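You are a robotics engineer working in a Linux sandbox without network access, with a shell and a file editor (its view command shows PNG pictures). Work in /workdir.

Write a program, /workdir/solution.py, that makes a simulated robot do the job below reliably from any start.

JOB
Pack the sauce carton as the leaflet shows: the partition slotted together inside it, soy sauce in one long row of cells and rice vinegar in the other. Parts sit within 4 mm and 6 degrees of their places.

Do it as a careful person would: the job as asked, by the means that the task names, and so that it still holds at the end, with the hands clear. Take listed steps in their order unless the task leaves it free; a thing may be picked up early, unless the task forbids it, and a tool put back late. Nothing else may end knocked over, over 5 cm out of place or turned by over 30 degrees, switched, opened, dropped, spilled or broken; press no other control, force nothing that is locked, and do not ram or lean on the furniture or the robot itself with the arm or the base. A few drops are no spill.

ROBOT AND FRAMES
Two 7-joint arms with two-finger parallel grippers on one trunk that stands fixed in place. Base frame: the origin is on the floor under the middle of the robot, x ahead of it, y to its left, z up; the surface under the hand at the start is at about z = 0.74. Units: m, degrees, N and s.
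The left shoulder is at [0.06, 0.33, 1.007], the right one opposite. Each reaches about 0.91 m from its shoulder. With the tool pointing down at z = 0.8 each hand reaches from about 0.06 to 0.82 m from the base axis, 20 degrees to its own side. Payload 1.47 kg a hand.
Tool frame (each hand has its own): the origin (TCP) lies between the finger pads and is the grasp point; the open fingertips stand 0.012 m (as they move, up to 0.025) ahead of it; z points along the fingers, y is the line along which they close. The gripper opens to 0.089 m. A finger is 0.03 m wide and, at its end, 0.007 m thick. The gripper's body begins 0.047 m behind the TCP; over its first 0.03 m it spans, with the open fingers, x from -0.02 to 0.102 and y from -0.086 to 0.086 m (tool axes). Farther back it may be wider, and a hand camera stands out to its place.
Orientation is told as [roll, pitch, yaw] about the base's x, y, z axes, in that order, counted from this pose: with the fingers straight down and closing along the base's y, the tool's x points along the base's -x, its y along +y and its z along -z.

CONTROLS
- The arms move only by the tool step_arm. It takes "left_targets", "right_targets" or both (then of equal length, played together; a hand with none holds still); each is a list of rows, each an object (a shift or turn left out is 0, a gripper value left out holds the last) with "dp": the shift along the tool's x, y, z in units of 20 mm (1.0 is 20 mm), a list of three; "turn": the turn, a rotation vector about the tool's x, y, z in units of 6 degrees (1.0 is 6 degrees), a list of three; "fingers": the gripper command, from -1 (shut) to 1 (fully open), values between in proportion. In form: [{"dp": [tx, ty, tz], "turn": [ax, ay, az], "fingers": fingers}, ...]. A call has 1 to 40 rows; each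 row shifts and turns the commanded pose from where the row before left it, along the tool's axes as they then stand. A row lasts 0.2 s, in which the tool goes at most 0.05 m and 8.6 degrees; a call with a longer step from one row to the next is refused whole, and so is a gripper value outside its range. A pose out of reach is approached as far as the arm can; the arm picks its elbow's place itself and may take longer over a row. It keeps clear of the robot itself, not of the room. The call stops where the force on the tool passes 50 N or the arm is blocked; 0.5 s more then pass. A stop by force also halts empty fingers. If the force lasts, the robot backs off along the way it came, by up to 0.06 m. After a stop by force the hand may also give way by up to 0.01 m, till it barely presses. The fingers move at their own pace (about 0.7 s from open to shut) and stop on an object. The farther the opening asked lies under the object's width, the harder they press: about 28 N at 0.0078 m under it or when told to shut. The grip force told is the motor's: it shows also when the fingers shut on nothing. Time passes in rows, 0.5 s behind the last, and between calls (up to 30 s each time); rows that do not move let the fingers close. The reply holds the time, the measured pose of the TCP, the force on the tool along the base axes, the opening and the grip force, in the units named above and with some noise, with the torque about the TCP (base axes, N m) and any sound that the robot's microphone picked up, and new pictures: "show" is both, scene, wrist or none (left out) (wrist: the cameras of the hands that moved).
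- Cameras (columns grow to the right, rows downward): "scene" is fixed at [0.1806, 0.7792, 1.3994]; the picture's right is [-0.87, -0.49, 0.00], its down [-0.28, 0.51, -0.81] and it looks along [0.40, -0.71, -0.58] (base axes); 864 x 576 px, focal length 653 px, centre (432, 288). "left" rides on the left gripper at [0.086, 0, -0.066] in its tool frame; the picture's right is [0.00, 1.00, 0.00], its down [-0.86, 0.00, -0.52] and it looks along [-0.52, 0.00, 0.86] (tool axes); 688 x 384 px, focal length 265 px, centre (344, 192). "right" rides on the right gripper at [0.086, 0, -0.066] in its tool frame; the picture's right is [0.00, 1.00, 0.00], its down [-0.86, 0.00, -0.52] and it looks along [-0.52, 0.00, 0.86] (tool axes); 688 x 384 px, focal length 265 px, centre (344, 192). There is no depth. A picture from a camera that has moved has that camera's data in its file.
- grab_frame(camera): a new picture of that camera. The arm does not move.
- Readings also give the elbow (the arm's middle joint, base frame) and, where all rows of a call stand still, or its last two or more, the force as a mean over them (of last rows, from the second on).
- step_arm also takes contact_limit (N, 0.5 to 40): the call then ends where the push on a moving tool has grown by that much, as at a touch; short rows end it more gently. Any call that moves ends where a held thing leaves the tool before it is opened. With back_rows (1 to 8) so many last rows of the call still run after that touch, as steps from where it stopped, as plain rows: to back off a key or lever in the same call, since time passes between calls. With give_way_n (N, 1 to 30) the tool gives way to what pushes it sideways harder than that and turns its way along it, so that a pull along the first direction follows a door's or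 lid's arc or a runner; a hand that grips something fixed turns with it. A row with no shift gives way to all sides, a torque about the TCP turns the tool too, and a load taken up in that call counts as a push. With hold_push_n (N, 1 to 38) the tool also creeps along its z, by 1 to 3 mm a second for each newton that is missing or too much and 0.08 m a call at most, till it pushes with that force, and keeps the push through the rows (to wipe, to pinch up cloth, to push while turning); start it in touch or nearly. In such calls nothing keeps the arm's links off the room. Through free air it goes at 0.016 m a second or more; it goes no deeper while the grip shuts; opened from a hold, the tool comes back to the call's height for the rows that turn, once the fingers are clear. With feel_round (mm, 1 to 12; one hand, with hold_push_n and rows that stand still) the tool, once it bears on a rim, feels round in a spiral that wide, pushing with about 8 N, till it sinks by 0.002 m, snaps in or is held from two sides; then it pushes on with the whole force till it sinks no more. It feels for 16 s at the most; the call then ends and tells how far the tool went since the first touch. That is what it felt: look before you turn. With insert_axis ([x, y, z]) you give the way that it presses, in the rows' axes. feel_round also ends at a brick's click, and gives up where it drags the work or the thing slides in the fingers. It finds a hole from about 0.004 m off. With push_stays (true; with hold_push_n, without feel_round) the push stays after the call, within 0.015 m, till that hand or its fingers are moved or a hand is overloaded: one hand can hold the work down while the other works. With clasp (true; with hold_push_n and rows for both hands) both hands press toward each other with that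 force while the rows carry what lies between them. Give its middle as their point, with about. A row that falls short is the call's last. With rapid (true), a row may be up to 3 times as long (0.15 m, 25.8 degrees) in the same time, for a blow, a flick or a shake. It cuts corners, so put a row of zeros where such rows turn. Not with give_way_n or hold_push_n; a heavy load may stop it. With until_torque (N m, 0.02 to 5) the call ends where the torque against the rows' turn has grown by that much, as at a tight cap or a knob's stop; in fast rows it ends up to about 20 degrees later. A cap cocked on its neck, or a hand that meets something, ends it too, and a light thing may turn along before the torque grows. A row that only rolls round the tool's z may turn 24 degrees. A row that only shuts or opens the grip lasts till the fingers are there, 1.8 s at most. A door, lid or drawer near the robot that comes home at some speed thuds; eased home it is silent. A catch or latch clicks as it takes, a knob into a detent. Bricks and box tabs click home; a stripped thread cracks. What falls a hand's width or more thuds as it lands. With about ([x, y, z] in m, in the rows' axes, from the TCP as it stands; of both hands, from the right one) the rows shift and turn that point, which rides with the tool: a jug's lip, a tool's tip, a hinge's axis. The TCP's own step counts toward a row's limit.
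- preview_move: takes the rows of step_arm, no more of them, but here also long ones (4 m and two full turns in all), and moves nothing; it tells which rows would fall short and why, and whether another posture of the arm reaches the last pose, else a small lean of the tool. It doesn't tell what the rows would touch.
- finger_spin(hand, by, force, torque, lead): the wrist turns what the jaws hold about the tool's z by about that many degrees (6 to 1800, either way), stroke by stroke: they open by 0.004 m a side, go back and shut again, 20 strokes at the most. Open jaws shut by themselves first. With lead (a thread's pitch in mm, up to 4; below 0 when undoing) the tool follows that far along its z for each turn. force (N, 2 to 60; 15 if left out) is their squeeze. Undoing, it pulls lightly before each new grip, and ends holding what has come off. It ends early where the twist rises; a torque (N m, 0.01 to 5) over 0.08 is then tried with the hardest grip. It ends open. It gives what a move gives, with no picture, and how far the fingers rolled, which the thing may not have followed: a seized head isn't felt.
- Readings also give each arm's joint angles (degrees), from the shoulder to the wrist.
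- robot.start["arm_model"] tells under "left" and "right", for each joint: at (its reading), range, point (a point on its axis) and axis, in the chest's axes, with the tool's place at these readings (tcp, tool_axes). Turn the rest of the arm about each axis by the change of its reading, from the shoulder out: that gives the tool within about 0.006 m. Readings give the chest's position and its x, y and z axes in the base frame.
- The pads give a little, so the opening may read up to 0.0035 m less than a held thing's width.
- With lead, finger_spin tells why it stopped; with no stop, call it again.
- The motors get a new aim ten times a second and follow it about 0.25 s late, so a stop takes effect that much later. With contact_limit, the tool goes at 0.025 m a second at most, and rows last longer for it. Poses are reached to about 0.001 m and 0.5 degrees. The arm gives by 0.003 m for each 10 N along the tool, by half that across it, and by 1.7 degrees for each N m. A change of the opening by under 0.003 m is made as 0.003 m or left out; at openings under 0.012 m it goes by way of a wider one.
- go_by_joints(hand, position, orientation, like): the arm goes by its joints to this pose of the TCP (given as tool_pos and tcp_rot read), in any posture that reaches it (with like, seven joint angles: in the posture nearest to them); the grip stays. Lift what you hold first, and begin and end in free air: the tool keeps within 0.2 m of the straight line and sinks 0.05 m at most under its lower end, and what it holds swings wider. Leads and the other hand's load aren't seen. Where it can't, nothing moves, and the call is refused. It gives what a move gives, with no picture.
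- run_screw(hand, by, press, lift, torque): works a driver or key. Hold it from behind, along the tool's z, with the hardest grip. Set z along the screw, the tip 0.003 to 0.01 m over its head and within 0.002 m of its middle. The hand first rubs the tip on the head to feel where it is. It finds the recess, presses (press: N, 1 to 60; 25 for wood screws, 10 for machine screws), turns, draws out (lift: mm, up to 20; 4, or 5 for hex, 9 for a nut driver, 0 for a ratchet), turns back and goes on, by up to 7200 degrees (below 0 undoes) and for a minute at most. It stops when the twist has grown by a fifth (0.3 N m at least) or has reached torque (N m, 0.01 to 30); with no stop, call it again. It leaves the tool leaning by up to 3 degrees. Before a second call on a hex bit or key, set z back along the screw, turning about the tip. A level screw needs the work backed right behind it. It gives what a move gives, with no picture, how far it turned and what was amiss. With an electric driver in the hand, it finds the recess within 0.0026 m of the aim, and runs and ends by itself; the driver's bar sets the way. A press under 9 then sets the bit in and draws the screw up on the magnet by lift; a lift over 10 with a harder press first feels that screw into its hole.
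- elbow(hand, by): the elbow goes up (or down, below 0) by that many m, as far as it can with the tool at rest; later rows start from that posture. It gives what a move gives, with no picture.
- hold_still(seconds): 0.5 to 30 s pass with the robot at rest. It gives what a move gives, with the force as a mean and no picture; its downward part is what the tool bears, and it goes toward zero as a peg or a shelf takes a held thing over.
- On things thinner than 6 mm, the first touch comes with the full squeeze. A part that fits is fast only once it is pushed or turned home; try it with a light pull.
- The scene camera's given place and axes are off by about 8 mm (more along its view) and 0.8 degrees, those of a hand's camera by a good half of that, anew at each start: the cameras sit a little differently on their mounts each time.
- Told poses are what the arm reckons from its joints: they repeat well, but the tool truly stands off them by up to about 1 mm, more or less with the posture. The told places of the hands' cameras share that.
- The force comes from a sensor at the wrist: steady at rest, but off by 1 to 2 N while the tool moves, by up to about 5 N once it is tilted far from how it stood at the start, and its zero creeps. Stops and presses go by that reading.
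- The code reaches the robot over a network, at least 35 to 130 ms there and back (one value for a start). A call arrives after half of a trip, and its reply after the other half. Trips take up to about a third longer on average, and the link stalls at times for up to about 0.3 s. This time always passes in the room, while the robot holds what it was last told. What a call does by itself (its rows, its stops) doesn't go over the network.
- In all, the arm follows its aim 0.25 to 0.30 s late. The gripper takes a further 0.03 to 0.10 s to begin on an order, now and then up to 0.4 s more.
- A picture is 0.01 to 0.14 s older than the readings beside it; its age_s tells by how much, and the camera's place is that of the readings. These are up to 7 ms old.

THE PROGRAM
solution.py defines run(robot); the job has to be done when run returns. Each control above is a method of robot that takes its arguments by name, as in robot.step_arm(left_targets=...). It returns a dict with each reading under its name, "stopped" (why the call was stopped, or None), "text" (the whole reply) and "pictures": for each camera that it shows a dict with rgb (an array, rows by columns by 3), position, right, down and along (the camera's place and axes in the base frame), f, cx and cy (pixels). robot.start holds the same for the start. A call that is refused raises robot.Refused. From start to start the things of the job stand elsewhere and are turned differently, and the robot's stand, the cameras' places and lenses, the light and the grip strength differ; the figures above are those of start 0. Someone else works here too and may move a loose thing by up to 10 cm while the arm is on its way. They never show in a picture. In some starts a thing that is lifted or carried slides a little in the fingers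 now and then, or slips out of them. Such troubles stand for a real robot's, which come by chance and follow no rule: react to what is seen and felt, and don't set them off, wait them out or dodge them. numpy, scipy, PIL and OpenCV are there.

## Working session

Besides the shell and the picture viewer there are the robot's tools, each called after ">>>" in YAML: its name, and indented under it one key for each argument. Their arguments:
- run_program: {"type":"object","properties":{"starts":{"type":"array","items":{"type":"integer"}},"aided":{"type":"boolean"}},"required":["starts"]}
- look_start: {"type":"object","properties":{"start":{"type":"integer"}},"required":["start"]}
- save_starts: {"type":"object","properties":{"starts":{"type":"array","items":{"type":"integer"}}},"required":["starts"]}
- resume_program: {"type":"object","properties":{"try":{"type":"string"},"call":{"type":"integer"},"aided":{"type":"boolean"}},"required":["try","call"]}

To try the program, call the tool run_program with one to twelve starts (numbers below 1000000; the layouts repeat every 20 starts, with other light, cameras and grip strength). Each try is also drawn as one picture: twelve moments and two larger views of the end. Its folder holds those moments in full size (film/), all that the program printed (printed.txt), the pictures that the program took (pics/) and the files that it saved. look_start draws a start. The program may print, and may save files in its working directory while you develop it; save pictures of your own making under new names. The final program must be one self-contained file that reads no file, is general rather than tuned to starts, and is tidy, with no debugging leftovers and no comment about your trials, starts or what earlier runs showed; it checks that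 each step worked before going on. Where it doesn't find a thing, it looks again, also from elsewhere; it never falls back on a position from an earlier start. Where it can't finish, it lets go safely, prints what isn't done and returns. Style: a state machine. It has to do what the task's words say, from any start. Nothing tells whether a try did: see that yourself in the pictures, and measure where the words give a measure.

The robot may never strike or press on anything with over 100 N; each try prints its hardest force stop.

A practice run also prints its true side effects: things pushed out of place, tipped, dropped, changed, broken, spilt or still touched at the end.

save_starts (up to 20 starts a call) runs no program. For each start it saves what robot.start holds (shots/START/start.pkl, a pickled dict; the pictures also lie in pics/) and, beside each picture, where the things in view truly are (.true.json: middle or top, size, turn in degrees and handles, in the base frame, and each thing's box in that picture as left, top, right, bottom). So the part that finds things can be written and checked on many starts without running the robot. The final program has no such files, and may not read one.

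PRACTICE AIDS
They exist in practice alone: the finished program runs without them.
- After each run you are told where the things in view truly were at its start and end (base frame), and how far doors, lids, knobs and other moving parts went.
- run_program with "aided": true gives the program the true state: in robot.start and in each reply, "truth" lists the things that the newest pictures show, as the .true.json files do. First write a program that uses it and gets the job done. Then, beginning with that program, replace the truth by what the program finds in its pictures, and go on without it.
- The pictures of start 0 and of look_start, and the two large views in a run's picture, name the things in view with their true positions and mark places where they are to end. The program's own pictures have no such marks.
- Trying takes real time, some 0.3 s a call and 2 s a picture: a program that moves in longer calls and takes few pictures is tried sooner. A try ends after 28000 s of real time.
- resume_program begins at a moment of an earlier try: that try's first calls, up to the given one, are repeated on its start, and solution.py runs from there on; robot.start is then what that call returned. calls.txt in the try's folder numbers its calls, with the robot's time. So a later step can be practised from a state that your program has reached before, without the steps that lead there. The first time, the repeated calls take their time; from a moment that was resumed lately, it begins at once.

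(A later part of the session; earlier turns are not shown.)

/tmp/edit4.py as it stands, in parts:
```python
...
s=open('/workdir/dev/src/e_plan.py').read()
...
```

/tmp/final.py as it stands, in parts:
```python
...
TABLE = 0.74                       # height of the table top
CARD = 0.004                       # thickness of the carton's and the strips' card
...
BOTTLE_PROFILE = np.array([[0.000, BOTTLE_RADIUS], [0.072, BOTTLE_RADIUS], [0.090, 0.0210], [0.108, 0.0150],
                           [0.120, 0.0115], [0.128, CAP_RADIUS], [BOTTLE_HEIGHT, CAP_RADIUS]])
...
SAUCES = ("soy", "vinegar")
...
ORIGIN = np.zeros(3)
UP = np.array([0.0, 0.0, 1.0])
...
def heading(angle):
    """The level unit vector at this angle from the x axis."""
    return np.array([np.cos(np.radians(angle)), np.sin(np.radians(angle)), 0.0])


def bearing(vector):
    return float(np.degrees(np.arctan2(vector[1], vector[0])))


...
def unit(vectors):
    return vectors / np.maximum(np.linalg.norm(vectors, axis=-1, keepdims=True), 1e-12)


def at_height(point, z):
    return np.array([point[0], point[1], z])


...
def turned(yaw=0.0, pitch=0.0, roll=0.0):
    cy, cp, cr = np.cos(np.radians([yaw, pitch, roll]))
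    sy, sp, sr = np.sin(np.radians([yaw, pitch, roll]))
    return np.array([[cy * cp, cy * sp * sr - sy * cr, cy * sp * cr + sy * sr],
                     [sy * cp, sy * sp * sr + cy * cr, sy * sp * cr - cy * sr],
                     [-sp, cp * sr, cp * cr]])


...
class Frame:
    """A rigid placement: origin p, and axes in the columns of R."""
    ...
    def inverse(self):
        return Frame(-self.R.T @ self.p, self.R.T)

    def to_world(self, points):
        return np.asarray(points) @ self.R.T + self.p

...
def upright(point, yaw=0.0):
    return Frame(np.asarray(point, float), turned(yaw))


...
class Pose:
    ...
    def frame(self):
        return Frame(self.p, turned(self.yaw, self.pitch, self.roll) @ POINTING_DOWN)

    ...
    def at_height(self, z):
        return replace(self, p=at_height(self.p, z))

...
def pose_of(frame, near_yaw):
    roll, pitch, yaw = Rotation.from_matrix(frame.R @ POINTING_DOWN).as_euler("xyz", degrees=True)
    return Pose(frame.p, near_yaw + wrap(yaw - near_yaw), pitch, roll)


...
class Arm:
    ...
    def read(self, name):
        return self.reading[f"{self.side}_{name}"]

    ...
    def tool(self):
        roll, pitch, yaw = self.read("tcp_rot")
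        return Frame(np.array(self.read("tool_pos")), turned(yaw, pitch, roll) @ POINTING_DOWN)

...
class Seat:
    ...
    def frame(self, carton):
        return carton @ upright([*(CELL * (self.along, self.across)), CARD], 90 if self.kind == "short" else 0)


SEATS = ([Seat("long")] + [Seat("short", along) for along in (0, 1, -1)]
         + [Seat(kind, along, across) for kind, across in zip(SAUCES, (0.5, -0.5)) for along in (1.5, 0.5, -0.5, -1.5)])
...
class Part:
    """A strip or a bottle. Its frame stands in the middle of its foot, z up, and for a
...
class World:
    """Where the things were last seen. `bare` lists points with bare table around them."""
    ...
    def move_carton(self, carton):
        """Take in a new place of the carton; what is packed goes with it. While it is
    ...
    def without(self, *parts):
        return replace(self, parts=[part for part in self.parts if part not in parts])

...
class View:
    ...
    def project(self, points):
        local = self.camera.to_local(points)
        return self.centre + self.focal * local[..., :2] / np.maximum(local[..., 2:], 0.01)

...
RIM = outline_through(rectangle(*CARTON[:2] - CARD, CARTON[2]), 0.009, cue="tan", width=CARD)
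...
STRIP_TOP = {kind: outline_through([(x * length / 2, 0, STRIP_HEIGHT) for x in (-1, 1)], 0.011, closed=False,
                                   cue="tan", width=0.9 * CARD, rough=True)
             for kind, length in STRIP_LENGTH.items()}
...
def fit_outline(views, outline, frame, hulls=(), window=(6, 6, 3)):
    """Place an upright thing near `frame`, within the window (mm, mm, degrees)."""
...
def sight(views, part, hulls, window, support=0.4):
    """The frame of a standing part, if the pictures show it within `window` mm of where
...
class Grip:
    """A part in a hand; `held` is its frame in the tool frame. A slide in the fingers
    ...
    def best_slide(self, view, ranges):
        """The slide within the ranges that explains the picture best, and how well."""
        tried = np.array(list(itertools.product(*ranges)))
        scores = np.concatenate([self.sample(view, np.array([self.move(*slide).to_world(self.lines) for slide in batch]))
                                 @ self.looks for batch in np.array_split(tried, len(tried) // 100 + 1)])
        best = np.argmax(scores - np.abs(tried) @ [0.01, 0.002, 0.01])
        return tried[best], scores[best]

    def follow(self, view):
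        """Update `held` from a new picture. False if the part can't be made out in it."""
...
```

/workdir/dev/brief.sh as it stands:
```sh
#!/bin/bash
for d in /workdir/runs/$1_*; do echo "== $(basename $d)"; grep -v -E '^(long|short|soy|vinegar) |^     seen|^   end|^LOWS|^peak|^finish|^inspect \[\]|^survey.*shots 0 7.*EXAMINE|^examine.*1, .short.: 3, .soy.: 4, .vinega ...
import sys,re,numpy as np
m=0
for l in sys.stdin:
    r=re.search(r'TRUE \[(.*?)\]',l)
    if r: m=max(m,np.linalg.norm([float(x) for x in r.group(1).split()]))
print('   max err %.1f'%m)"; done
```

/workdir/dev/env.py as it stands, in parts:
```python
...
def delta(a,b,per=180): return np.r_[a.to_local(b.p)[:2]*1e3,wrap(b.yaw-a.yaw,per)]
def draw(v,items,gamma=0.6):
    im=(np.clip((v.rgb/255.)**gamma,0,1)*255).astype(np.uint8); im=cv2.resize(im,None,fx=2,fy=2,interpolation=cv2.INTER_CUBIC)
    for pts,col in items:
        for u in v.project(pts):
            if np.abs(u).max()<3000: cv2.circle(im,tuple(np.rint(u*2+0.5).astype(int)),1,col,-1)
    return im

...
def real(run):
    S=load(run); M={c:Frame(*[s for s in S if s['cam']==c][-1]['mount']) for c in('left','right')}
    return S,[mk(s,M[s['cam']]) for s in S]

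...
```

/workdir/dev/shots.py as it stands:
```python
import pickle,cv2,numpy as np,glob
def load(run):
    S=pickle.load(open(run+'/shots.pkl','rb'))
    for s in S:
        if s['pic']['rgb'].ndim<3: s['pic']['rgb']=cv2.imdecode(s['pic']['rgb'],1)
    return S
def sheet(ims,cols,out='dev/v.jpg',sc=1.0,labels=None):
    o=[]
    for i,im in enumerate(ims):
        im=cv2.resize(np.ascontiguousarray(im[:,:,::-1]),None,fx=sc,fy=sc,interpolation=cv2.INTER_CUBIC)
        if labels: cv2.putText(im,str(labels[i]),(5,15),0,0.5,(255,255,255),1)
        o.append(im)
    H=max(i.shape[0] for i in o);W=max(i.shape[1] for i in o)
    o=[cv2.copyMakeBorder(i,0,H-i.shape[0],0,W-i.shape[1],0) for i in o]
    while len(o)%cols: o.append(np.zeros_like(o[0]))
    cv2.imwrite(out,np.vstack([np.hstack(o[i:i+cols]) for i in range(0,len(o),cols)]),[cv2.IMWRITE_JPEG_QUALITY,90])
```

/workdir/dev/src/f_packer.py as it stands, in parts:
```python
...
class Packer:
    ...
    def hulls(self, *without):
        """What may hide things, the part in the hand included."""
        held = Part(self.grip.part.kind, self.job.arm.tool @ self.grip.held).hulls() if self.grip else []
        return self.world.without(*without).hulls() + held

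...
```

```bash
cd /workdir; for n in 228; do echo == $n; grep -v -E '^LOWS|^peak|^survey|^examine' runs/041_start$n/log.txt | cut -c1-150; done;  for n in 231 233; do echo == $n; grep -B3 -A3 'NOT SEATED' runs/041_start$n/log.txt | cut -c1-150; done; echo; grep -h -E 'seen.*proud' runs/041_*/log.txt | awk '{print $(NF-3), $(NF-4)}' | head -0; dev/brief.sh 041 150 | sed -n '/start238/,/start239/p'
```

```text
== 228
long [0.591 0.229] (0.0,) left pitch 0 wind 270 t 89.3 call 43 shot 16
    stand looks 7
     seen [-0.   0.4] -0.1  
short [0.522 0.181] (0,) left pitch 0 wind 98 t 164.8 call 88 shot 28
    carry slide 14.6 tilt 0.8 score 0.96 INSERT shot 31
short [0.523 0.182] (0,) left pitch 0 wind 97 t 254.9 call 138 shot 45
     seen [-0.  -0.3] -1.2 proud -0.7[44.5 32.8] 
short [0.666 0.275] (1,) left pitch 0 wind 265 t 294.8 call 163 shot 50
     seen [-0.   1.5] -0.1 proud -0.6[44.7 33.1] 
short [0.488 0.305] (-1,) left pitch 0 wind 263 t 331.8 call 187 shot 55
     seen [ 0. -1.] -0.4 proud -0.7[44.7 32.7] 
soy [ 0.722 -0.102] (-1.5,) right pitch 15 wind 179 t 367.2 call 211 shot 60
    carry slide 20.0 tilt 0.0 score 0.72 INSERT shot 63
soy [ 0.724 -0.101] (-1.5,) right pitch 15 wind 180 t 454.2 call 259 shot 75
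     seen [ 0.1 -0.2]  
soy [ 0.769 -0.187] (-0.5,) right pitch 15 wind 179 t 494.6 call 279 shot 80
     seen [0.7 0.5]  
soy [ 0.554 -0.477] (0.5,) right pitch 0 wind 180 t 522.9 call 297 shot 85
     seen [-0.2 -0.8]  
soy [ 0.466 -0.517] (1.5,) right pitch 0 wind 180 t 553.2 call 315 shot 90
     seen [ 0.2 -0.2]  
vinegar [ 0.655 -0.24 ] (-1.5,) right pitch 0 wind 179 t 584.5 call 334 shot 95
    carry slide 4.9 tilt 0.0 score 0.74 INSERT shot 98
     seen [-1.6  0.6]  
vinegar [ 0.545 -0.316] (-0.5,) right pitch 0 wind 180 t 612.4 call 352 shot 100
     seen [0.1 0.1]  
vinegar [ 0.717 -0.362] (0.5,) right pitch 0 wind 180 t 641.0 call 370 shot 105
     seen [0.  1.2]  
vinegar [ 0.646 -0.495] (1.5,) right pitch 0 wind 180 t 670.6 call 388 shot 110
    carry slide 14.7 tilt 0.0 score 0.76 INSERT shot 113
     seen [-4.3  0.8]  NOT SEATED
vinegar [ 0.532 -0.153] (1.5,) right pitch 0 wind 239 t 699.9 call 406 shot 115
     seen [-1.5  1. ]  
inspect ['a short strip is not seen in its place'] shot 122
   end long seen [0.  0.4] -0.1
   end short seen [-0. -0.] -1.2
   end short seen [ 0.  -0.4] -0.1
   end short seen [-0.  -0.8] -0.4
   end soy seen [ 0.1 -0.2]
   end soy seen [0.7 0.5]
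   end soy seen [-0.2 -0.8]
   end soy seen [ 0.2 -0.2]
   end vinegar seen [-1.6  0.6]
   end vinegar seen [0.1 0.1]
   end vinegar seen [0.  1.2]
   end vinegar seen [-1.5  1. ]
finish -> DONE t 747.3 ['a short strip is not seen in its place']
== 231
     seen [ 0.8 -0.5]  
vinegar [ 0.602 -0.458] (0.5,) right pitch 0 wind 179 t 480.0 call 277 shot 79
    carry slide 13.4 tilt 0.0 score 0.82 INSERT shot 82
     seen [-2.3  4. ]  NOT SEATED
vinegar [ 0.498 -0.051] (0.5,) right pitch 0 wind 149 t 509.6 call 295 shot 84
     seen [ 1.2 -0.6]  
vinegar [ 0.444 -0.524] (-0.5,) right pitch 0 wind 180 t 536.2 call 313 shot 89
== 233
     seen [-0.1 -0.4]  
vinegar [ 0.592 -0.127] (-1.5,) right pitch 0 wind 180 t 412.8 call 245 shot 67
    carry slide 12.9 tilt 0.0 score 0.73 INSERT shot 70
     seen [3.9 3.7]  NOT SEATED
vinegar [0.418 0.083] (-1.5,) right pitch 0 wind 209 t 441.9 call 263 shot 72
     seen [ 0.  -0.3]  
vinegar [ 0.694 -0.235] (-0.5,) right pitch 0 wind 180 t 468.0 call 281 shot 77

== 041_start238
choose -> PULL_CARTON t 91.9 []
pull_carton -> SURVEY t 114.7 []
survey t 145.8 cpu 3.8 shots 17 23 carton (array([ 0.631, -0.087]), 4) {'long': 1, 'short': 3, 'soy': 4, 'vinegar': 4} packed 0 lying 0 twist []  -> E
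    carry slide 9.5 tilt 0.5 score 0.90 INSERT shot 32
    stand looks 11
      stop: stopped in row 19 (left hand): the held thing left the tool; the commanded pose is now the measured one
       ['heard: thud']
  !! carry t=381.6 call 200 shot 57: Setback('the left arm did not get to its pose: stopped in row 19 (left hand): the held thing left the tool; the c
recover -> SURVEY t 386.1 []
survey t 416.1 cpu 3.4 shots 58 64 carton (array([ 0.627, -0.087]), 4) {'long': 0, 'short': 0, 'soy': 4, 'vinegar': 4} packed 3 lying 0 twist [0, 0]  
examine t 449.9 cpu 4.0 shots 65 69 carton (array([ 0.627, -0.087]), 4) {'long': 0, 'short': 0, 'soy': 4, 'vinegar': 4} packed 3 lying 0 twist [0, 0] 
      fit 0.83 lean 89 [0.577 0.152 0.743] None shot 79
  seek -> CHOOSE cpu 7.9 shots 70 79 call 254 [0.0884, 0.0889]
  rescue short left pinch wind 337 p 0 r 0 cpu 0.4 call 254
      fit 0.64 lean 90 [0.577 0.152 0.743] None shot 80
  gather -> HAND_OVER cpu 0.1 shots 80 80 call 265 [0.0513, 0.0889]
      fit 0.27 lean 47 [ 0.367 -0.014  1.026] None shot 81
  hand_over -> CARRY cpu 0.1 shots 81 82 call 278 [0.0557, 0.004]
      stop: stopped in row 11 (right hand): the held thing left the tool; the commanded pose is now the measured one
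  !! carry t=792.5 call 432 shot 123: Setback('the right arm did not get to its pose: stopped in row 11 (right hand): the held thing left the tool; th
recover -> SURVEY t 796.7 []
survey t 827.1 cpu 3.6 shots 124 130 carton (array([ 0.627, -0.087]), 4) {'long': 0, 'short': 0, 'soy': 0, 'vinegar': 0} packed 11 lying 0 twist [0, 0
examine t 848.0 cpu 3.3 shots 131 133 carton (array([ 0.626, -0.086]), 4) {'long': 0, 'short': 0, 'soy': 0, 'vinegar': 0} packed 11 lying 0 twist [0, 
      fit 0.65 lean 89 [ 0.567 -0.267  0.764] None shot 143
  seek -> CHOOSE cpu 6.8 shots 134 143 call 485 [0.0889, 0.0889]
  TO SPOT [ 0.644 -0.264  0.74 ] lean 0 fallen 1 hold z 0.060 p 50 pick p 39 r 0 w 101 cpu 0.5 t 904.8 call 485 shot 144
      fit 0.53 lean 90 [ 0.567 -0.266  0.763] None shot 144
survey t 976.0 cpu 3.6 shots 148 154 carton (array([ 0.626, -0.086]), 4) {'long': 0, 'short': 0, 'soy': 0, 'vinegar': 1} packed 11 lying 1 twist [0, 0
examine t 994.4 cpu 3.5 shots 155 157 carton (array([ 0.626, -0.085]), 4) {'long': 0, 'short': 0, 'soy': 0, 'vinegar': 1} packed 11 lying 0 twist [0, 
      stop: stopped in row 9 (right hand): the held thing left the tool; the commanded pose is now the measured one
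       ['heard: thud']
  !! carry t=1021.0 call 542 shot 160: Setback('the right arm did not get to its pose: stopped in row 9 (right hand): the held thing left the tool; th
recover -> SURVEY t 1025.2 []
survey t 1056.0 cpu 3.7 shots 161 167 carton (array([ 0.627, -0.086]), 4) {'long': 0, 'short': 0, 'soy': 0, 'vinegar': 0} packed 11 lying 0 twist [0, 
examine t 1076.1 cpu 3.5 shots 168 170 carton (array([ 0.626, -0.085]), 4) {'long': 0, 'short': 0, 'soy': 0, 'vinegar': 1} packed 11 lying 0 twist [0,
   max err 0.0
== 041_start239
```

```bash
cd /workdir && grep -h -A1 -E 'carry slide' runs/041_*/log.txt runs/040_*/log.txt | grep -v '^--' | paste - - | cut -c1-140 | head -40; cat > /tmp/t.py <<'E'
exec(open('/workdir/dev/env.py').read())
ims=[]
for run,k in (('runs/041_start228',110),('runs/041_start231',79),('runs/041_start233',67)):
    S,V=real(run)
    print(run,[S[i]['tag'] for i in range(k,k+5)])
    part=Part('vinegar',upright(at_height(V[k+1].tool.p,TABLE)))
    t=V[k+1].tool; part.frame=upright(at_height(t.p,TABLE),pose_of(t,0).yaw)
    g=Grip(part,t.inverse()@part.frame,V[k+1])
    for i in (k+2,k+3):
        rng=(np.arange(-14, 14.1, 1.0), np.arange(-3, 34.1, 1.0), [0.0])
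        print('  ',i,g.best_slide(V[i],rng),'with tilt',g.best_slide(V[i],(np.arange(-6,6.1,1),np.arange(0,20.1,1),np.arange(-6,6.1,1))),'yaw',round(pose_of(V[i].tool,0).yaw),np.round(V[i].tool.p,4),V[i].opening)
    print('   check',np.round(V[k+4].tool.p,4))
    ims.append(np.hstack([cv2.resize(draw(V[i],[])[:,388:988],None,fx=0.6,fy=0.6,interpolation=cv2.INTER_AREA) for i in (k+1,k+2,k+3,k+4)]))
cv2.imwrite('/tmp/a.png',np.vstack(ims)[...,::-1])
E
python3 /tmp/t.py
```

```text
    carry slide 14.6 tilt 0.8 score 0.96 INSERT shot 31	survey t 224.3 cpu 3.8 shots 32 39 carton (array([ 0.541, -0.069]), -77) {'long': 0,
    carry slide 20.0 tilt 0.0 score 0.72 INSERT shot 63	survey t 437.3 cpu 3.6 shots 64 71 carton (array([ 0.54 , -0.069]), -77) {'long': 0,
    carry slide 4.9 tilt 0.0 score 0.74 INSERT shot 98	     seen [-1.6  0.6]  
    carry slide 14.7 tilt 0.0 score 0.76 INSERT shot 113	     seen [-4.3  0.8]  NOT SEATED
    carry slide 2.7 tilt 0.0 score 0.94 INSERT shot 19	    stand looks 11
    carry slide 12.6 tilt 0.0 score 0.84 INSERT shot 75	     seen [-0.8  0.6]  
    carry slide 13.4 tilt 0.0 score 0.82 INSERT shot 82	     seen [-2.3  4. ]  NOT SEATED
    carry slide 3.2 tilt -0.3 score 0.93 INSERT shot 39	     seen [ 0.  -1.6] 0.7 proud -1.2[43.9 29.2] 
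    carry slide 2.7 tilt 0.0 score 0.96 INSERT shot 19	    stand looks 11
    carry slide 12.9 tilt 0.0 score 0.73 INSERT shot 70	     seen [3.9 3.7]  NOT SEATED
    carry slide 10.6 tilt 0.0 score 0.82 INSERT shot 90	     seen [-1.2 -0.7]  
    carry slide 1.6 tilt 0.0 score 0.76 INSERT shot 62	     seen [-1.1 -0.2]  
    carry slide 9.5 tilt 0.5 score 0.90 INSERT shot 32	    stand looks 11
    carry slide 11.3 tilt -0.2 score 0.92 INSERT shot 43	     seen [-0.  -1.3] 0.7 TRUE [ 0.  -0.4  0. ] tilt 1 yaw 1 proud -1.2[43.9 21. ] 
    carry slide 26.5 tilt -0.2 score 0.89 INSERT shot 48	survey t 340.1 cpu 3.6 shots 49 56 carton (array([0.349, 0.034]), -58) {'long': 0, 
    carry slide 4.7 tilt 0.0 score 0.89 INSERT shot 70	     seen [ 1.2 -1. ] TRUE [ 1.2 -1.   0. ] tilt 0  
    carry slide 7.2 tilt 0.0 score 0.83 INSERT shot 89	     seen [-0.6 -0.7] TRUE [-0.7 -0.8  0. ] tilt 0  
    carry slide 22.7 tilt 0.0 score 0.82 INSERT shot 109	survey t 696.3 cpu 3.8 shots 110 117 carton (array([0.35 , 0.035]), -58) {'long': 0
    carry slide 5.0 tilt 0.2 score 0.93 INSERT shot 41	     seen [-0.  -0.5] 0.3 TRUE [-0.  -0.8  0. ] tilt 0 yaw 0 proud -0.5[44.5 27.8] 
    carry slide 4.0 tilt 0.3 score 0.93 INSERT shot 46	     seen [ 0.  -1.4] -0.3 TRUE [ 0.  -1.2  0. ] tilt 0 yaw 0 proud -0.6[44.5 29.1] 
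    carry slide 2.4 tilt 0.0 score 0.65 INSERT shot 85	     seen [-0.1 -0.5] TRUE [-0.1 -1.2  0. ] tilt 0  
runs/041_start228 ['pick vinegar', 'pick vinegar', 'carry vinegar', 'carry vinegar', 'check vinegar']
   112 (array([0., 0., 0.]), np.float32(0.82817674)) with tilt (array([-2.,  2.,  1.]), np.float32(0.90977347)) yaw 164 [ 0.646  -0.495   0.9295] 0.0261
   113 (array([-1., 15.,  0.]), np.float32(0.74038565)) with tilt (array([-3., 17.,  1.]), np.float32(0.82303804)) yaw -160 [ 0.5313 -0.1564  1.0097] 0.0261
   check [ 0.5337 -0.1563  0.9663]
runs/041_start231 ['pick vinegar', 'pick vinegar', 'carry vinegar', 'carry vinegar', 'check vinegar']
   81 (array([0., 0., 0.]), np.float32(0.8210729)) with tilt (array([-2.,  2.,  1.]), np.float32(0.88421094)) yaw 167 [ 0.6037 -0.4589  0.9296] 0.0261
   82 (array([-1., 13.,  0.]), np.float32(0.8039277)) with tilt (array([-1., 13.,  0.]), np.float32(0.8039277)) yaw -148 [ 0.4999 -0.0544  1.0107] 0.0261
   check [ 0.5011 -0.054   0.9663]
runs/041_start233 ['pick vinegar', 'pick vinegar', 'carry vinegar', 'carry vinegar', 'check vinegar']
   69 (array([0., 0., 0.]), np.float32(0.8594553)) with tilt (array([0., 0., 0.]), np.float32(0.8594553)) yaw -159 [ 0.5924 -0.1271  0.9293] 0.026
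   70 (array([ 4., 11.,  0.]), np.float32(0.68344754)) with tilt (array([ 0., 17.,  1.]), np.float32(0.74598503)) yaw -130 [0.4161 0.0865 1.0097] 0.026
   check [0.4132 0.0846 0.9666]
```

View /tmp/a.png

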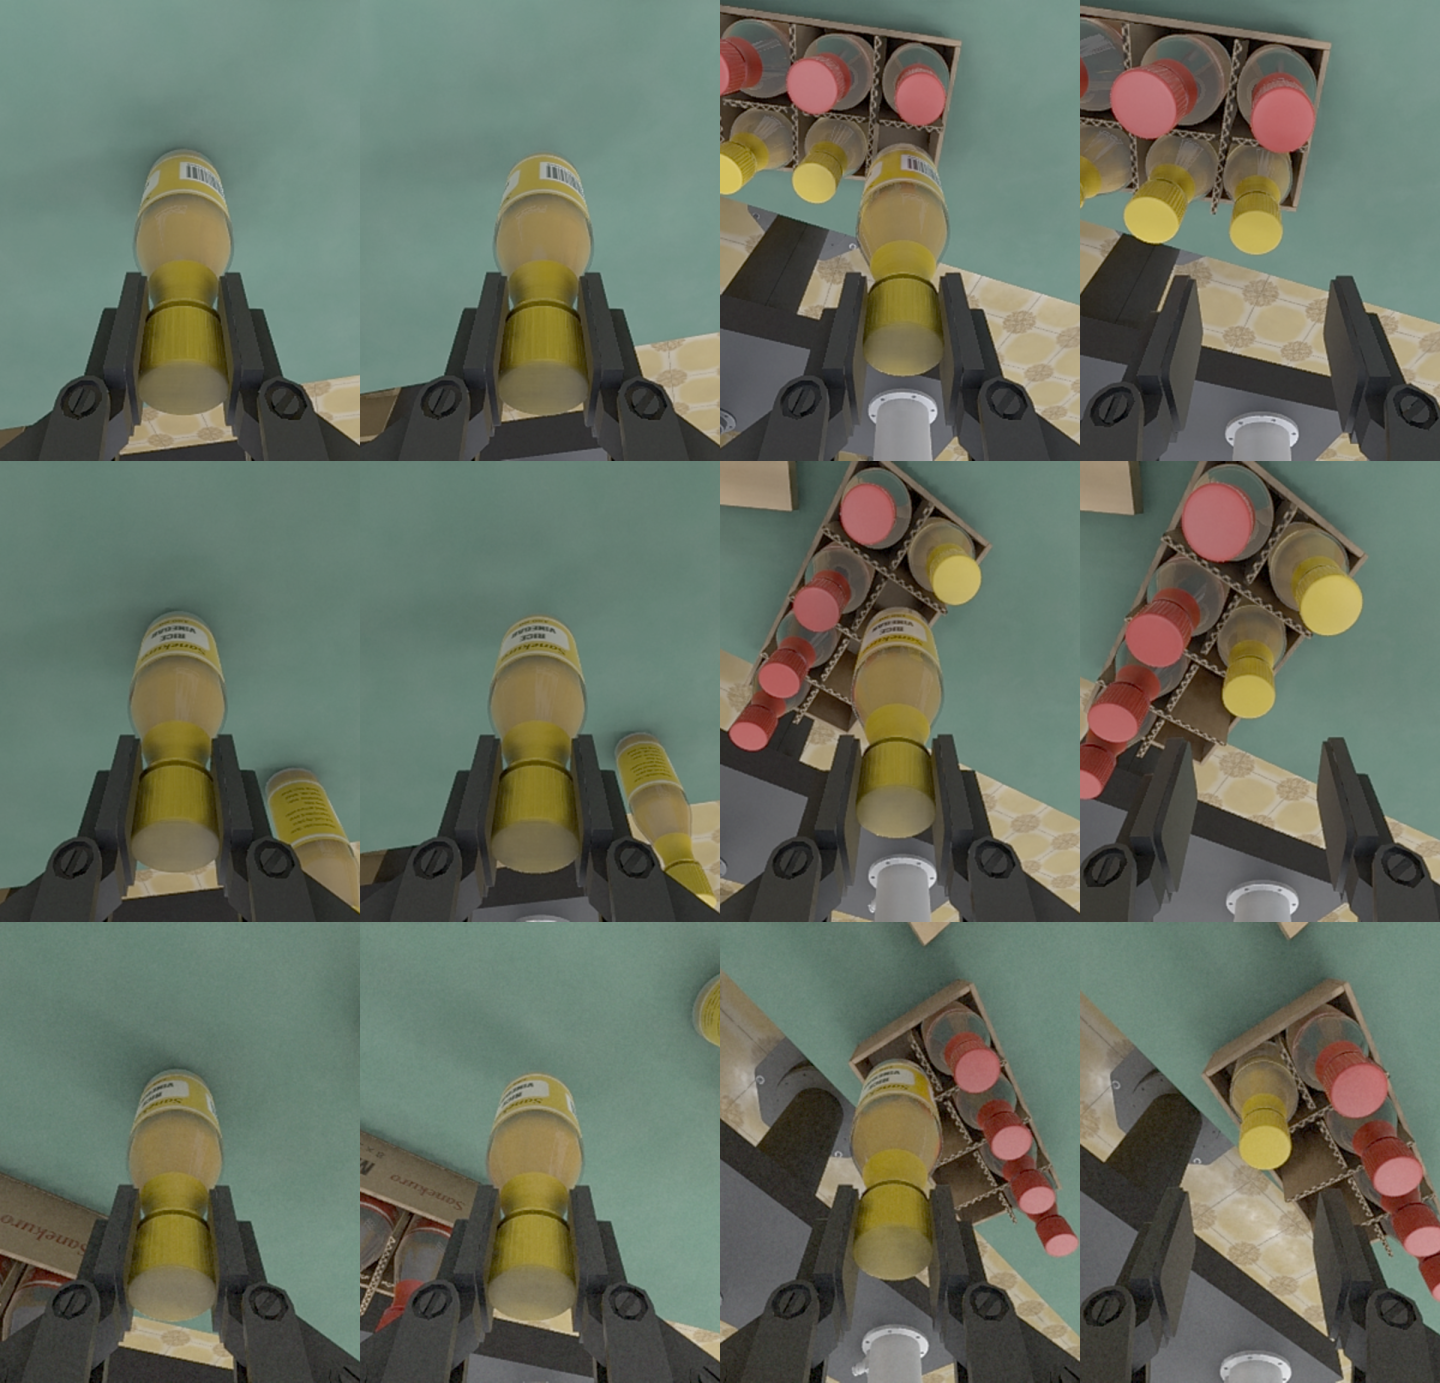

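```bash
cd /workdir && cat > /tmp/t.py <<'E'
exec(open('/workdir/dev/env.py').read())
TR={228:(0.541,-0.069,-77),229:(0.395,0.048,-155),230:(0.401,0.112,175),231:(0.473,-0.025,178),233:(0.431,-0.001,-98),234:(0.39,0.047,-8),240:(0.552,0.095,-92),237:(0.532,0.079,-157)}
for n,(x,y,yaw) in TR.items():
    S,V=real(f'runs/041_start{n}'); views=[v for s,v in zip(S,V) if s['tag']=='inspect']
    W=World(); W.move_carton(upright([x,y,TABLE],yaw)); W.parts=[Part(s.kind,s.frame(W.carton),s) for s in SEATS]
    fit=fit_outline(views,RIM,W.carton,W.hulls(),(6,6,3)); W.move_carton(fit.frame)
    out=[]
    for p in W.parts[:4]:
        f=fit_outline(views,STRIP_TOP[p.kind],p.frame,W.without(p).hulls(),(0,4,12))
        out.append('(%.3f %.3f) %s s%.2f n%d'%(*p.frame.p[:2],np.round(delta(p.frame,f.frame)[1:],1),f.support,f.seen))
    print(n,len(views),' | '.join(out))
E
python3 /tmp/t.py
```

```text
228 3 (0.541 -0.069) [ 0.3 -0. ] s0.83 n60 | (0.541 -0.069) [ 0.3 -1. ] s0.87 n30 | (0.553 -0.124) [-0.  -4.6] s0.81 n27 | (0.528 -0.014) [-0.7 -0. ] s0.97 n16
229 3 (0.395 0.048) [-0.2 -0.1] s0.85 n60 | (0.395 0.048) [ 1.  -0.2] s0.64 n30 | (0.344 0.024) [0.  1.2] s0.62 n29 | (0.446 0.072) [-0.4 -0.7] s0.85 n14
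230 3 (0.401 0.111) [-0.9  0.1] s0.68 n60 | (0.401 0.111) [ 0.  -0.8] s0.59 n30 | (0.457 0.106) [0.4 0.3] s0.70 n19 | (0.345 0.116) [0.7 0.9] s0.46 n28
231 3 (0.473 -0.026) [1.5 0.2] s0.83 n60 | (0.473 -0.026) [-0.3 -1.8] s0.87 n30 | (0.529 -0.028) [-0.3 -0.7] s0.74 n19 | (0.416 -0.023) [-1.4 -0.8] s0.88 n26
233 3 (0.431 -0.001) [-0.2 -1. ] s0.84 n60 | (0.431 -0.001) [-0.2  0. ] s0.82 n30 | (0.422 -0.057) [-0.3  0.8] s0.59 n29 | (0.439 0.055) [-1.4  1.1] s0.93 n14
234 3 (0.389 0.046) [-0.6 -0. ] s0.56 n60 | (0.389 0.046) [-1.1 -0.2] s0.86 n30 | (0.445 0.039) [ 0.8 -0. ] s0.63 n19 | (0.333 0.053) [ 0.3 -2.1] s0.67 n27
240 3 (0.552 0.095) [-0.  -0.1] s0.88 n60 | (0.552 0.095) [-0.   0.6] s0.89 n30 | (0.550 0.039) [-1.2 -0. ] s0.73 n30 | (0.553 0.151) [-1.4  1.6] s0.75 n16
237 3 (0.531 0.078) [0.6 0.2] s0.68 n60 | (0.531 0.078) [0.4 0.1] s0.75 n30 | (0.479 0.056) [-0.5 -0.8] s0.44 n29 | (0.582 0.101) [-1.5 -0.3] s0.85 n13
```

```bash
cd /workdir && cat > /tmp/t.py <<'E'
exec(open('/workdir/dev/env.py').read())
import re
def swing(g,first,view):
    b=bearing(g.first.R[0])
    rings=np.array([[np.interp(z,*BOTTLE_PROFILE.T)*heading(b+a)+z*UP for a in np.arange(-70,70.1,2.5)] for z in np.arange(0.010,0.071,0.005)])
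    def sample(v,placed):
        px=v.project(v.tool.to_world(placed)).astype(np.float32)
        val=cv2.remap(v.log_colour,px.reshape(len(px),-1,2),None,cv2.INTER_LINEAR).reshape(*px.shape[:-1],3)
        st=np.tanh((val[:,:,2:]-val[:,:,:-2])/0.3); return unit(st.reshape(len(st),-1))
    ref=sample(first,g.first.to_world(rings)[None])[0]
    A=np.arange(-3,3.01,0.1); Z=np.arange(-6,6.1,1)/1000
    sc=np.array([sample(view,np.array([(Frame(ORIGIN,turned(roll=a))@g.held).to_world(rings+z*UP) for a in A]))@ref for z in Z]).max(axis=0)
    return A[sc.argmax()],sc.max()
for run in sorted(glob.glob('runs/041_*')+glob.glob('runs/040_*')):
    S,V=real(run); out=[]
    for k in range(len(S)-4):
        tags=[S[i]['tag'].split() for i in range(k,k+5)]
        if [t[0] for t in tags]==['pick','pick','carry','carry','check'] and tags[0][1] in SAUCES:
            t=V[k+1].tool; ps=pose_of(t,0); part=Part(tags[0][1],upright(at_height(t.p,TABLE),ps.yaw))
            g=Grip(part,t.inverse()@part.frame,V[k+1]); ok=g.follow(V[k+3]); a,s=swing(g,V[k+1],V[k+3])
            h=V[k+3].tool; foot=(h@Frame(ORIGIN,turned(roll=a))@g.held).p-(h@g.held).p
            c=V[k+4]; exp=upright(at_height(c.tool.p,TABLE+CARD)); f=sight([c],Part(part.kind,exp),(),10)
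            y=h.R[:,1]
            if f and (g.slide>0.004 or abs(a)>0.5 or abs((f.p-exp.p)@y)>0.002): out.append('slide %4.1f swing %4.1f (%.2f) pred %4.1f seen %4.1f'%(g.slide*1e3,a,s,foot@y*1e3,(f.p-exp.p)@y*1e3))
    print(run[5:],*out,sep='\n    ') if out else None
E
time python3 /tmp/t.py
```

```text
040_start219
    slide  4.7 swing  0.0 (0.81) pred -0.0 seen  0.6
    slide  6.8 swing  0.5 (0.61) pred -1.3 seen -0.7
041_start228
    slide  4.9 swing -0.9 (0.59) pred  2.3 seen -0.8
    slide  0.5 swing  0.5 (0.60) pred -1.2 seen  0.5
    slide 14.5 swing -0.3 (0.76) pred  0.8 seen -3.9
    slide  0.0 swing  2.2 (0.16) pred -5.5 seen -1.9
041_start230
    slide 12.6 swing -0.6 (0.74) pred  1.6 seen -0.3
041_start231
    slide 13.6 swing  0.4 (0.76) pred -1.1 seen -4.4
    slide  0.0 swing -1.1 (0.15) pred  2.8 seen  1.2
041_start233
    slide  1.3 swing  0.7 (0.62) pred -1.7 seen -0.3
    slide 12.0 swing -0.9 (0.38) pred  2.4 seen  5.0
    slide  0.0 swing -3.0 (0.17) pred  7.5 seen  0.2
    slide 10.6 swing  0.8 (0.51) pred -2.1 seen -1.0
041_start237
    slide  0.0 swing  0.0 (0.91) pred -0.0 seen -2.3
041_start238
    slide  0.4 swing -0.8 (0.56) pred  1.9 seen -0.3
    slide  0.2 swing -0.6 (0.71) pred  1.4 seen  0.5
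041_start240
    slide  0.4 swing  0.0 (0.64) pred -0.0 seen -2.6
real	0m26.184s
user	0m26.158s
sys	0m0.252s
```

```bash
cd /workdir && sed -n '388,408p' runs/041_start228/calls.txt | tr '\n' ';'; ls runs/041_start228/pics | grep -E '^(39|40).*png' | tr '\n' ' '; sed -n '277,297p' runs/041_start231/calls.txt | tr '\n' ';'; ls runs/041_start231/pics | grep -E '^(28|29).*png' | tr '\n' ' '
cp solution.py /tmp/solution_dev.py
cat > solution.py <<'E'
import numpy as np, cv2
def run(robot):
    r=robot.start; ims=[]
    def show(tag,r,pic=True):
        T=[(t['centre'],t['tilt']) for t in r.get('truth',[]) if 'vinegar' in t['name'] and np.hypot(*(np.array(t['centre'])-r['right_tool_pos'])[:2])<0.02]
        print(tag,r['right_tool_pos'],r['right_tcp_rot'],r['right_ft_force'],r['right_width'],T,(r.get('stopped') or '')[:20])
        if pic: ims.append(r['pictures']['right']['rgb'][:,194:494])
    r=robot.step_arm(right_targets=[{}],show='wrist'); show('hover',r)
    for k in range(9):
        r=robot.step_arm(right_targets=[{'dp':[0,0,0.7]}],contact_limit=4,show='wrist'); show('down',r)
        if r['stopped']: break
    r=robot.step_arm(right_targets=[{'fingers':0.05}],show='wrist'); show('open',r)
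    r=robot.step_arm(right_targets=[{},{},{}],show='wrist'); show('wait',r)
    ims+= [ims[0]*0]*(-len(ims)%4)
    cv2.imwrite('seq.png',np.vstack([np.hstack(ims[k:k+4]) for k in range(0,len(ims),4)])[...,::-1])
E
```

```text
388 670.6 s step_arm;389 673.8 s step_arm;390 674.5 s step_arm;391 675.6 s step_arm;392 676.4 s step_arm;393 678.6 s step_arm;394 680.2 s step_arm;395 681.0 s step_arm;396 682.8 s step_arm;397 683.6 s step_arm;398 686.9 s step_arm;399 688.3 s step_arm;400 689.1 s step_arm;401 690.1 s step_arm;402 690.9 s step_arm;403 696.5 s step_arm;404 697.5 s step_arm;405 699.0 s step_arm;406 699.9 s step_arm;407 702.5 s step_arm;408 703.3 s step_arm;391_right.png 397_right.png 399_right.png 405_right.png 407_right.png 277 480.0 s step_arm;278 483.2 s step_arm;279 484.1 s step_arm;280 485.1 s step_arm;281 485.9 s step_arm;282 488.1 s step_arm;283 489.1 s step_arm;284 489.9 s step_arm;285 491.8 s step_arm;286 492.6 s step_arm;287 496.3 s step_arm;288 497.7 s step_arm;289 498.5 s step_arm;290 499.5 s step_arm;291 500.3 s step_arm;292 505.9 s step_arm;293 507.1 s step_arm;294 508.7 s step_arm;295 509.6 s step_arm;296 511.4 s step_arm;297 512.2 s step_arm;280_right.png 282_right.png 287_right.png 289_right.png 292_right.png 299_right.png 
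```

>>> resume_program:
  try: "041_start228"
  call: 402
  aided: true

```text
start 228: the program ran to its end; ended at 704 s after 12 calls; force stops 0; side effects: none; picture: runs/042_start228/film.png
truly, at the start (base frame, m): open sauce carton middle [0.542, -0.072, 0.773], turned -77.0 degrees; long partition strip middle [0.591, 0.228, 0.795], turned -100.0 degrees; short partition strip middle [0.522, 0.182, 0.795], turned -100.0 degrees; short partition strip middle [0.665, 0.274, 0.795], turned -100.0 degrees; short partition strip middle [0.488, 0.305, 0.795], turned -100.0 degrees; soy sauce bottle middle [0.723, -0.102, 0.815], turned -109.0 degrees; soy sauce bottle middle [0.466, -0.517, 0.815], turned 161.0 degrees; soy sauce bottle middle [0.554, -0.478, 0.815], turned 138.0 degrees; soy sauce bottle middle [0.768, -0.187, 0.815], turned -7.0 degrees; rice vinegar bottle middle [0.655, -0.241, 0.815], turned -175.0 degrees; rice vinegar bottle middle [0.545, -0.316, 0.815], turned -59.0 degrees; rice vinegar bottle middle [0.646, -0.495, 0.815], turned 158.0 degrees; rice vinegar bottle middle [0.717, -0.362, 0.815], turned 17.0 degrees; strip holder middle [0.567, 0.233, 0.753], turned -100.0 degrees
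truly, at the end (base frame, m): open sauce carton middle [0.541, -0.069, 0.773], turned -77.0 degrees; long partition strip middle [0.542, -0.069, 0.789], turned 103.0 degrees; short partition strip middle [0.541, -0.069, 0.789], turned 12.0 degrees; short partition strip middle [0.554, -0.123, 0.789], turned -167.0 degrees; short partition strip middle [0.529, -0.015, 0.789], turned -167.0 degrees; soy sauce bottle middle [0.549, 0.02, 0.819], turned -94.0 degrees; soy sauce bottle middle [0.587, -0.145, 0.819], turned -154.0 degrees; soy sauce bottle middle [0.574, -0.09, 0.819], turned 179.0 degrees; soy sauce bottle middle [0.563, -0.036, 0.819], turned 12.0 degrees; rice vinegar bottle middle [0.494, 0.009, 0.819], turned -150.0 degrees; rice vinegar bottle middle [0.507, -0.048, 0.819], turned -28.0 degrees; rice vinegar bottle middle [0.533, -0.156, 0.819], turned -169.0 degrees; rice vinegar bottle middle [0.521, -0.102, 0.819], turned 49.0 degrees; strip holder middle [0.567, 0.233, 0.753], turned -100.0 degrees; leaflet middle [0.942, -0.017, 0.873], turned -89.0 degrees
hover [0.5331, -0.157, 1.0103] [-0.2, 0.2, -160.3] [0.0, 1.3, -1.6] 0.0261 [([0.533, -0.157, 0.932], 0)] 
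down [0.5329, -0.157, 0.9956] [-0.2, 0.2, -160.3] [-0.3, 0.6, -1.5] 0.0261 [([0.533, -0.157, 0.918], 0)] 
down [0.5332, -0.157, 0.9819] [-0.2, 0.2, -160.3] [-0.3, 0.4, -1.4] 0.0261 [([0.533, -0.157, 0.904], 0)] 
down [0.533, -0.1571, 0.9683] [-0.2, 0.2, -160.3] [0.4, 0.5, -1.5] 0.0261 [([0.533, -0.157, 0.891], 0)] 
down [0.5328, -0.1565, 0.9543] [-0.2, 0.2, -160.3] [0.2, 0.7, -1.4] 0.0261 [([0.533, -0.156, 0.876], 0)] 
down [0.5322, -0.1569, 0.9399] [-0.2, 0.1, -160.3] [0.0, 0.7, -1.6] 0.0261 [([0.532, -0.157, 0.862], 0)] 
down [0.5327, -0.1566, 0.9258] [-0.2, 0.2, -160.3] [-0.1, 0.7, -1.4] 0.0261 [([0.533, -0.156, 0.848], 0)] 
down [0.5331, -0.1566, 0.9121] [-0.2, 0.2, -160.3] [0.4, 0.2, -1.5] 0.0261 [([0.533, -0.156, 0.834], 0)] 
down [0.5324, -0.1566, 0.8977] [-0.2, 0.2, -160.3] [-0.1, 0.5, -1.0] 0.0261 [([0.532, -0.156, 0.82], 0)] 
down [0.5329, -0.1564, 0.8968] [-0.1, 0.2, -160.3] [0.1, 0.8, 0.2] 0.0261 [([0.533, -0.156, 0.819], 0)] stopped in row 1 (ri
open [0.5329, -0.1564, 0.8968] [-0.1, 0.2, -160.3] [0.1, 0.6, 0.6] 0.0465 [([0.533, -0.156, 0.819], 0)] 
wait [0.5329, -0.1564, 0.8967] [-0.1, 0.2, -160.3] [0.1, 0.7, 0.7] 0.0465 [([0.533, -0.156, 0.819], 0)]
```

```bash
cd /workdir && cat > solution.py <<'E'
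import numpy as np, cv2
def run(robot):
    r=robot.start; ims=[]
    def show(tag,r,pic=True):
        T=[(t['centre'],t['tilt']) for t in r.get('truth',[]) if 'vinegar' in t['name'] and np.hypot(*(np.array(t['centre'])-r['right_tool_pos'])[:2])<0.02]
        T+=[(t['yaw'],t['tilt']) for t in r.get('truth',[]) if 'short' in t['name']]
        print(tag,r['right_tool_pos'],r['right_tcp_rot'],r['right_ft_force'],r['right_width'],T,(r.get('stopped') or '')[:20])
    print(r['text'][:600])
    r=robot.step_arm(right_targets=[{}],show='wrist'); show('there',r)
    r=robot.step_arm(right_targets=[{'fingers':0.05}],show='wrist'); show('open',r)
    r=robot.step_arm(right_targets=[{},{},{}],show='wrist'); show('wait',r)
E
```

```text
(no output)
```

>>> resume_program:
  try: "041_start228"
  call: 403
  aided: true

```text
start 228: the program ran to its end; ended at 699 s after 3 calls; force stops 0; side effects: none; picture: runs/043_start228/film.png
truly, at the start (base frame, m): open sauce carton middle [0.542, -0.072, 0.773], turned -77.0 degrees; long partition strip middle [0.591, 0.228, 0.795], turned -100.0 degrees; short partition strip middle [0.522, 0.182, 0.795], turned -100.0 degrees; short partition strip middle [0.665, 0.274, 0.795], turned -100.0 degrees; short partition strip middle [0.488, 0.305, 0.795], turned -100.0 degrees; soy sauce bottle middle [0.723, -0.102, 0.815], turned -109.0 degrees; soy sauce bottle middle [0.466, -0.517, 0.815], turned 161.0 degrees; soy sauce bottle middle [0.554, -0.478, 0.815], turned 138.0 degrees; soy sauce bottle middle [0.768, -0.187, 0.815], turned -7.0 degrees; rice vinegar bottle middle [0.655, -0.241, 0.815], turned -175.0 degrees; rice vinegar bottle middle [0.545, -0.316, 0.815], turned -59.0 degrees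; rice vinegar bottle middle [0.646, -0.495, 0.815], turned 158.0 degrees; rice vinegar bottle middle [0.717, -0.362, 0.815], turned 17.0 degrees; strip holder middle [0.567, 0.233, 0.753], turned -100.0 degrees
truly, at the end (base frame, m): open sauce carton middle [0.541, -0.069, 0.773], turned -77.0 degrees; long partition strip middle [0.542, -0.069, 0.789], turned 103.0 degrees; short partition strip middle [0.541, -0.069, 0.789], turned 12.0 degrees; short partition strip middle [0.554, -0.123, 0.789], turned -167.0 degrees; short partition strip middle [0.529, -0.015, 0.789], turned -167.0 degrees; soy sauce bottle middle [0.549, 0.02, 0.819], turned -94.0 degrees; soy sauce bottle middle [0.587, -0.145, 0.819], turned -154.0 degrees; soy sauce bottle middle [0.574, -0.09, 0.819], turned 179.0 degrees; soy sauce bottle middle [0.563, -0.036, 0.819], turned 12.0 degrees; rice vinegar bottle middle [0.494, 0.009, 0.819], turned -150.0 degrees; rice vinegar bottle middle [0.507, -0.048, 0.819], turned -28.0 degrees; rice vinegar bottle middle [0.532, -0.156, 0.819], turned -170.0 degrees; rice vinegar bottle middle [0.521, -0.102, 0.819], turned 49.0 degrees; strip holder middle [0.567, 0.233, 0.753], turned -100.0 degrees; leaflet middle [0.942, -0.017, 0.873], turned -89.0 degrees
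t: 696.5
left_tool_pos: [0.3005, 0.4995, 1.1005]
left_tcp_rot: [-0.2, 0.1, -144.9]
left_ft_force: [0.3, -1.0, 0.0]
left_moment: [0.14, 0.06, 0.0]
left_width: 0.0885
left_grasp_force: 0.1
left_joint angles: [-12.0, -37.0, -15.3, 126.1, -9.3, 89.9, 10.8]
left_elbow: [-0.0759, 0.3153, 1.2708]
right_tool_pos: [0.5347, -0.1559, 0.8968]
right_tcp_rot: [-0.1, -0.3, -159.8]
right_ft_force: [0.2, 0.5, -0.2]
right_moment: [-0.12, -0.04, 0.03]
right_width: 0.0261
right_grasp_force: 28.2
right_joint angles: [9.1, 11.5, 11.6, 115.0, -2.7, 54.1, 1.9]
right_elbow: [0.1661, -0.3021, 1.284]
right joints allow 
there [0.5335, -0.1564, 0.8968] [-0.1, -0.2, -159.8] [0.2, 0.8, 0.1] 0.0261 [([0.533, -0.156, 0.819], 0), (12.0, 0), (-167.0, 0), (-167.0, 0)] 
open [0.5335, -0.1564, 0.8969] [-0.1, -0.2, -159.8] [-0.1, 0.7, 0.1] 0.0465 [([0.532, -0.156, 0.819], 0), (12.0, 0), (-167.0, 0), (-167.0, 0)] 
wait [0.5335, -0.1564, 0.8968] [-0.1, -0.2, -159.8] [-0.2, 0.7, 0.1] 0.0465 [([0.532, -0.156, 0.819], 0), (12.0, 0), (-167.0, 0), (-167.0, 0)]
```

>>> resume_program:
  try: "041_start228"
  call: 404
  aided: true

```text
start 228: the program ran to its end; ended at 700 s after 3 calls; force stops 0; side effects: none; picture: runs/044_start228/film.png
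truly, at the start (base frame, m): open sauce carton middle [0.542, -0.072, 0.773], turned -77.0 degrees; long partition strip middle [0.591, 0.228, 0.795], turned -100.0 degrees; short partition strip middle [0.522, 0.182, 0.795], turned -100.0 degrees; short partition strip middle [0.665, 0.274, 0.795], turned -100.0 degrees; short partition strip middle [0.488, 0.305, 0.795], turned -100.0 degrees; soy sauce bottle middle [0.723, -0.102, 0.815], turned -109.0 degrees; soy sauce bottle middle [0.466, -0.517, 0.815], turned 161.0 degrees; soy sauce bottle middle [0.554, -0.478, 0.815], turned 138.0 degrees; soy sauce bottle middle [0.768, -0.187, 0.815], turned -7.0 degrees; rice vinegar bottle middle [0.655, -0.241, 0.815], turned -175.0 degrees; rice vinegar bottle middle [0.545, -0.316, 0.815], turned -59.0 degrees; rice vinegar bottle middle [0.646, -0.495, 0.815], turned 158.0 degrees; rice vinegar bottle middle [0.717, -0.362, 0.815], turned 17.0 degrees; strip holder middle [0.567, 0.233, 0.753], turned -100.0 degrees
truly, at the end (base frame, m): open sauce carton middle [0.541, -0.069, 0.773], turned -77.0 degrees; long partition strip middle [0.541, -0.069, 0.789], turned 103.0 degrees; short partition strip middle [0.541, -0.069, 0.789], turned 12.0 degrees; short partition strip middle [0.554, -0.124, 0.789], turned -172.0 degrees; short partition strip middle [0.529, -0.014, 0.789], turned -167.0 degrees; soy sauce bottle middle [0.549, 0.02, 0.819], turned -94.0 degrees; soy sauce bottle middle [0.587, -0.145, 0.819], turned -154.0 degrees; soy sauce bottle middle [0.574, -0.09, 0.819], turned 179.0 degrees; soy sauce bottle middle [0.563, -0.036, 0.819], turned 12.0 degrees; rice vinegar bottle middle [0.494, 0.009, 0.819], turned -150.0 degrees; rice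 vinegar bottle middle [0.507, -0.048, 0.819], turned -28.0 degrees; rice vinegar bottle middle [0.532, -0.153, 0.819], turned -169.0 degrees; rice vinegar bottle middle [0.521, -0.102, 0.819], turned 49.0 degrees; strip holder middle [0.567, 0.233, 0.753], turned -100.0 degrees; leaflet middle [0.942, -0.017, 0.873], turned -89.0 degrees
t: 697.5
left_tool_pos: [0.3005, 0.4995, 1.1005]
left_tcp_rot: [-0.2, 0.1, -144.9]
left_ft_force: [0.3, -1.0, 0.0]
left_mean force: [0.35, -0.98, -0.03]
left_moment: [0.15, 0.06, 0.0]
left_width: 0.0885
left_grasp_force: 0.2
left_joint angles: [-12.0, -37.0, -15.3, 126.1, -9.3, 89.9, 10.8]
left_elbow: [-0.0759, 0.315, 1.2711]
right_tool_pos: [0.5335, -0.1564, 0.8966]
right_tcp_rot: [-0.1, -0.3, -159.8]
right_ft_force: [0.1, 0.7, 0.0]
right_mean force: [0.23, 0.6, 0.04]
right_moment: [-0.12, -0.01, 0.02]
right_width: 0.0465
right_grasp_force: 0.0
right_joint angles: [9.0, 11.3, 11.6, 115.2, -2.
there [0.5335, -0.1563, 0.8966] [-0.1, -0.3, -159.8] [0.1, 0.8, 0.0] 0.0465 [([0.532, -0.153, 0.819], 0), (12.0, 0), (-172.0, 0), (-167.0, 0)] 
open [0.5335, -0.1563, 0.8966] [-0.1, -0.3, -159.8] [0.1, 0.7, 0.1] 0.0465 [([0.532, -0.153, 0.819], 0), (12.0, 0), (-172.0, 0), (-167.0, 0)] 
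wait [0.5335, -0.1563, 0.8966] [-0.1, -0.3, -159.8] [0.2, 0.7, 0.2] 0.0465 [([0.532, -0.153, 0.819], 0), (12.0, 0), (-172.0, 0), (-167.0, 0)]
```

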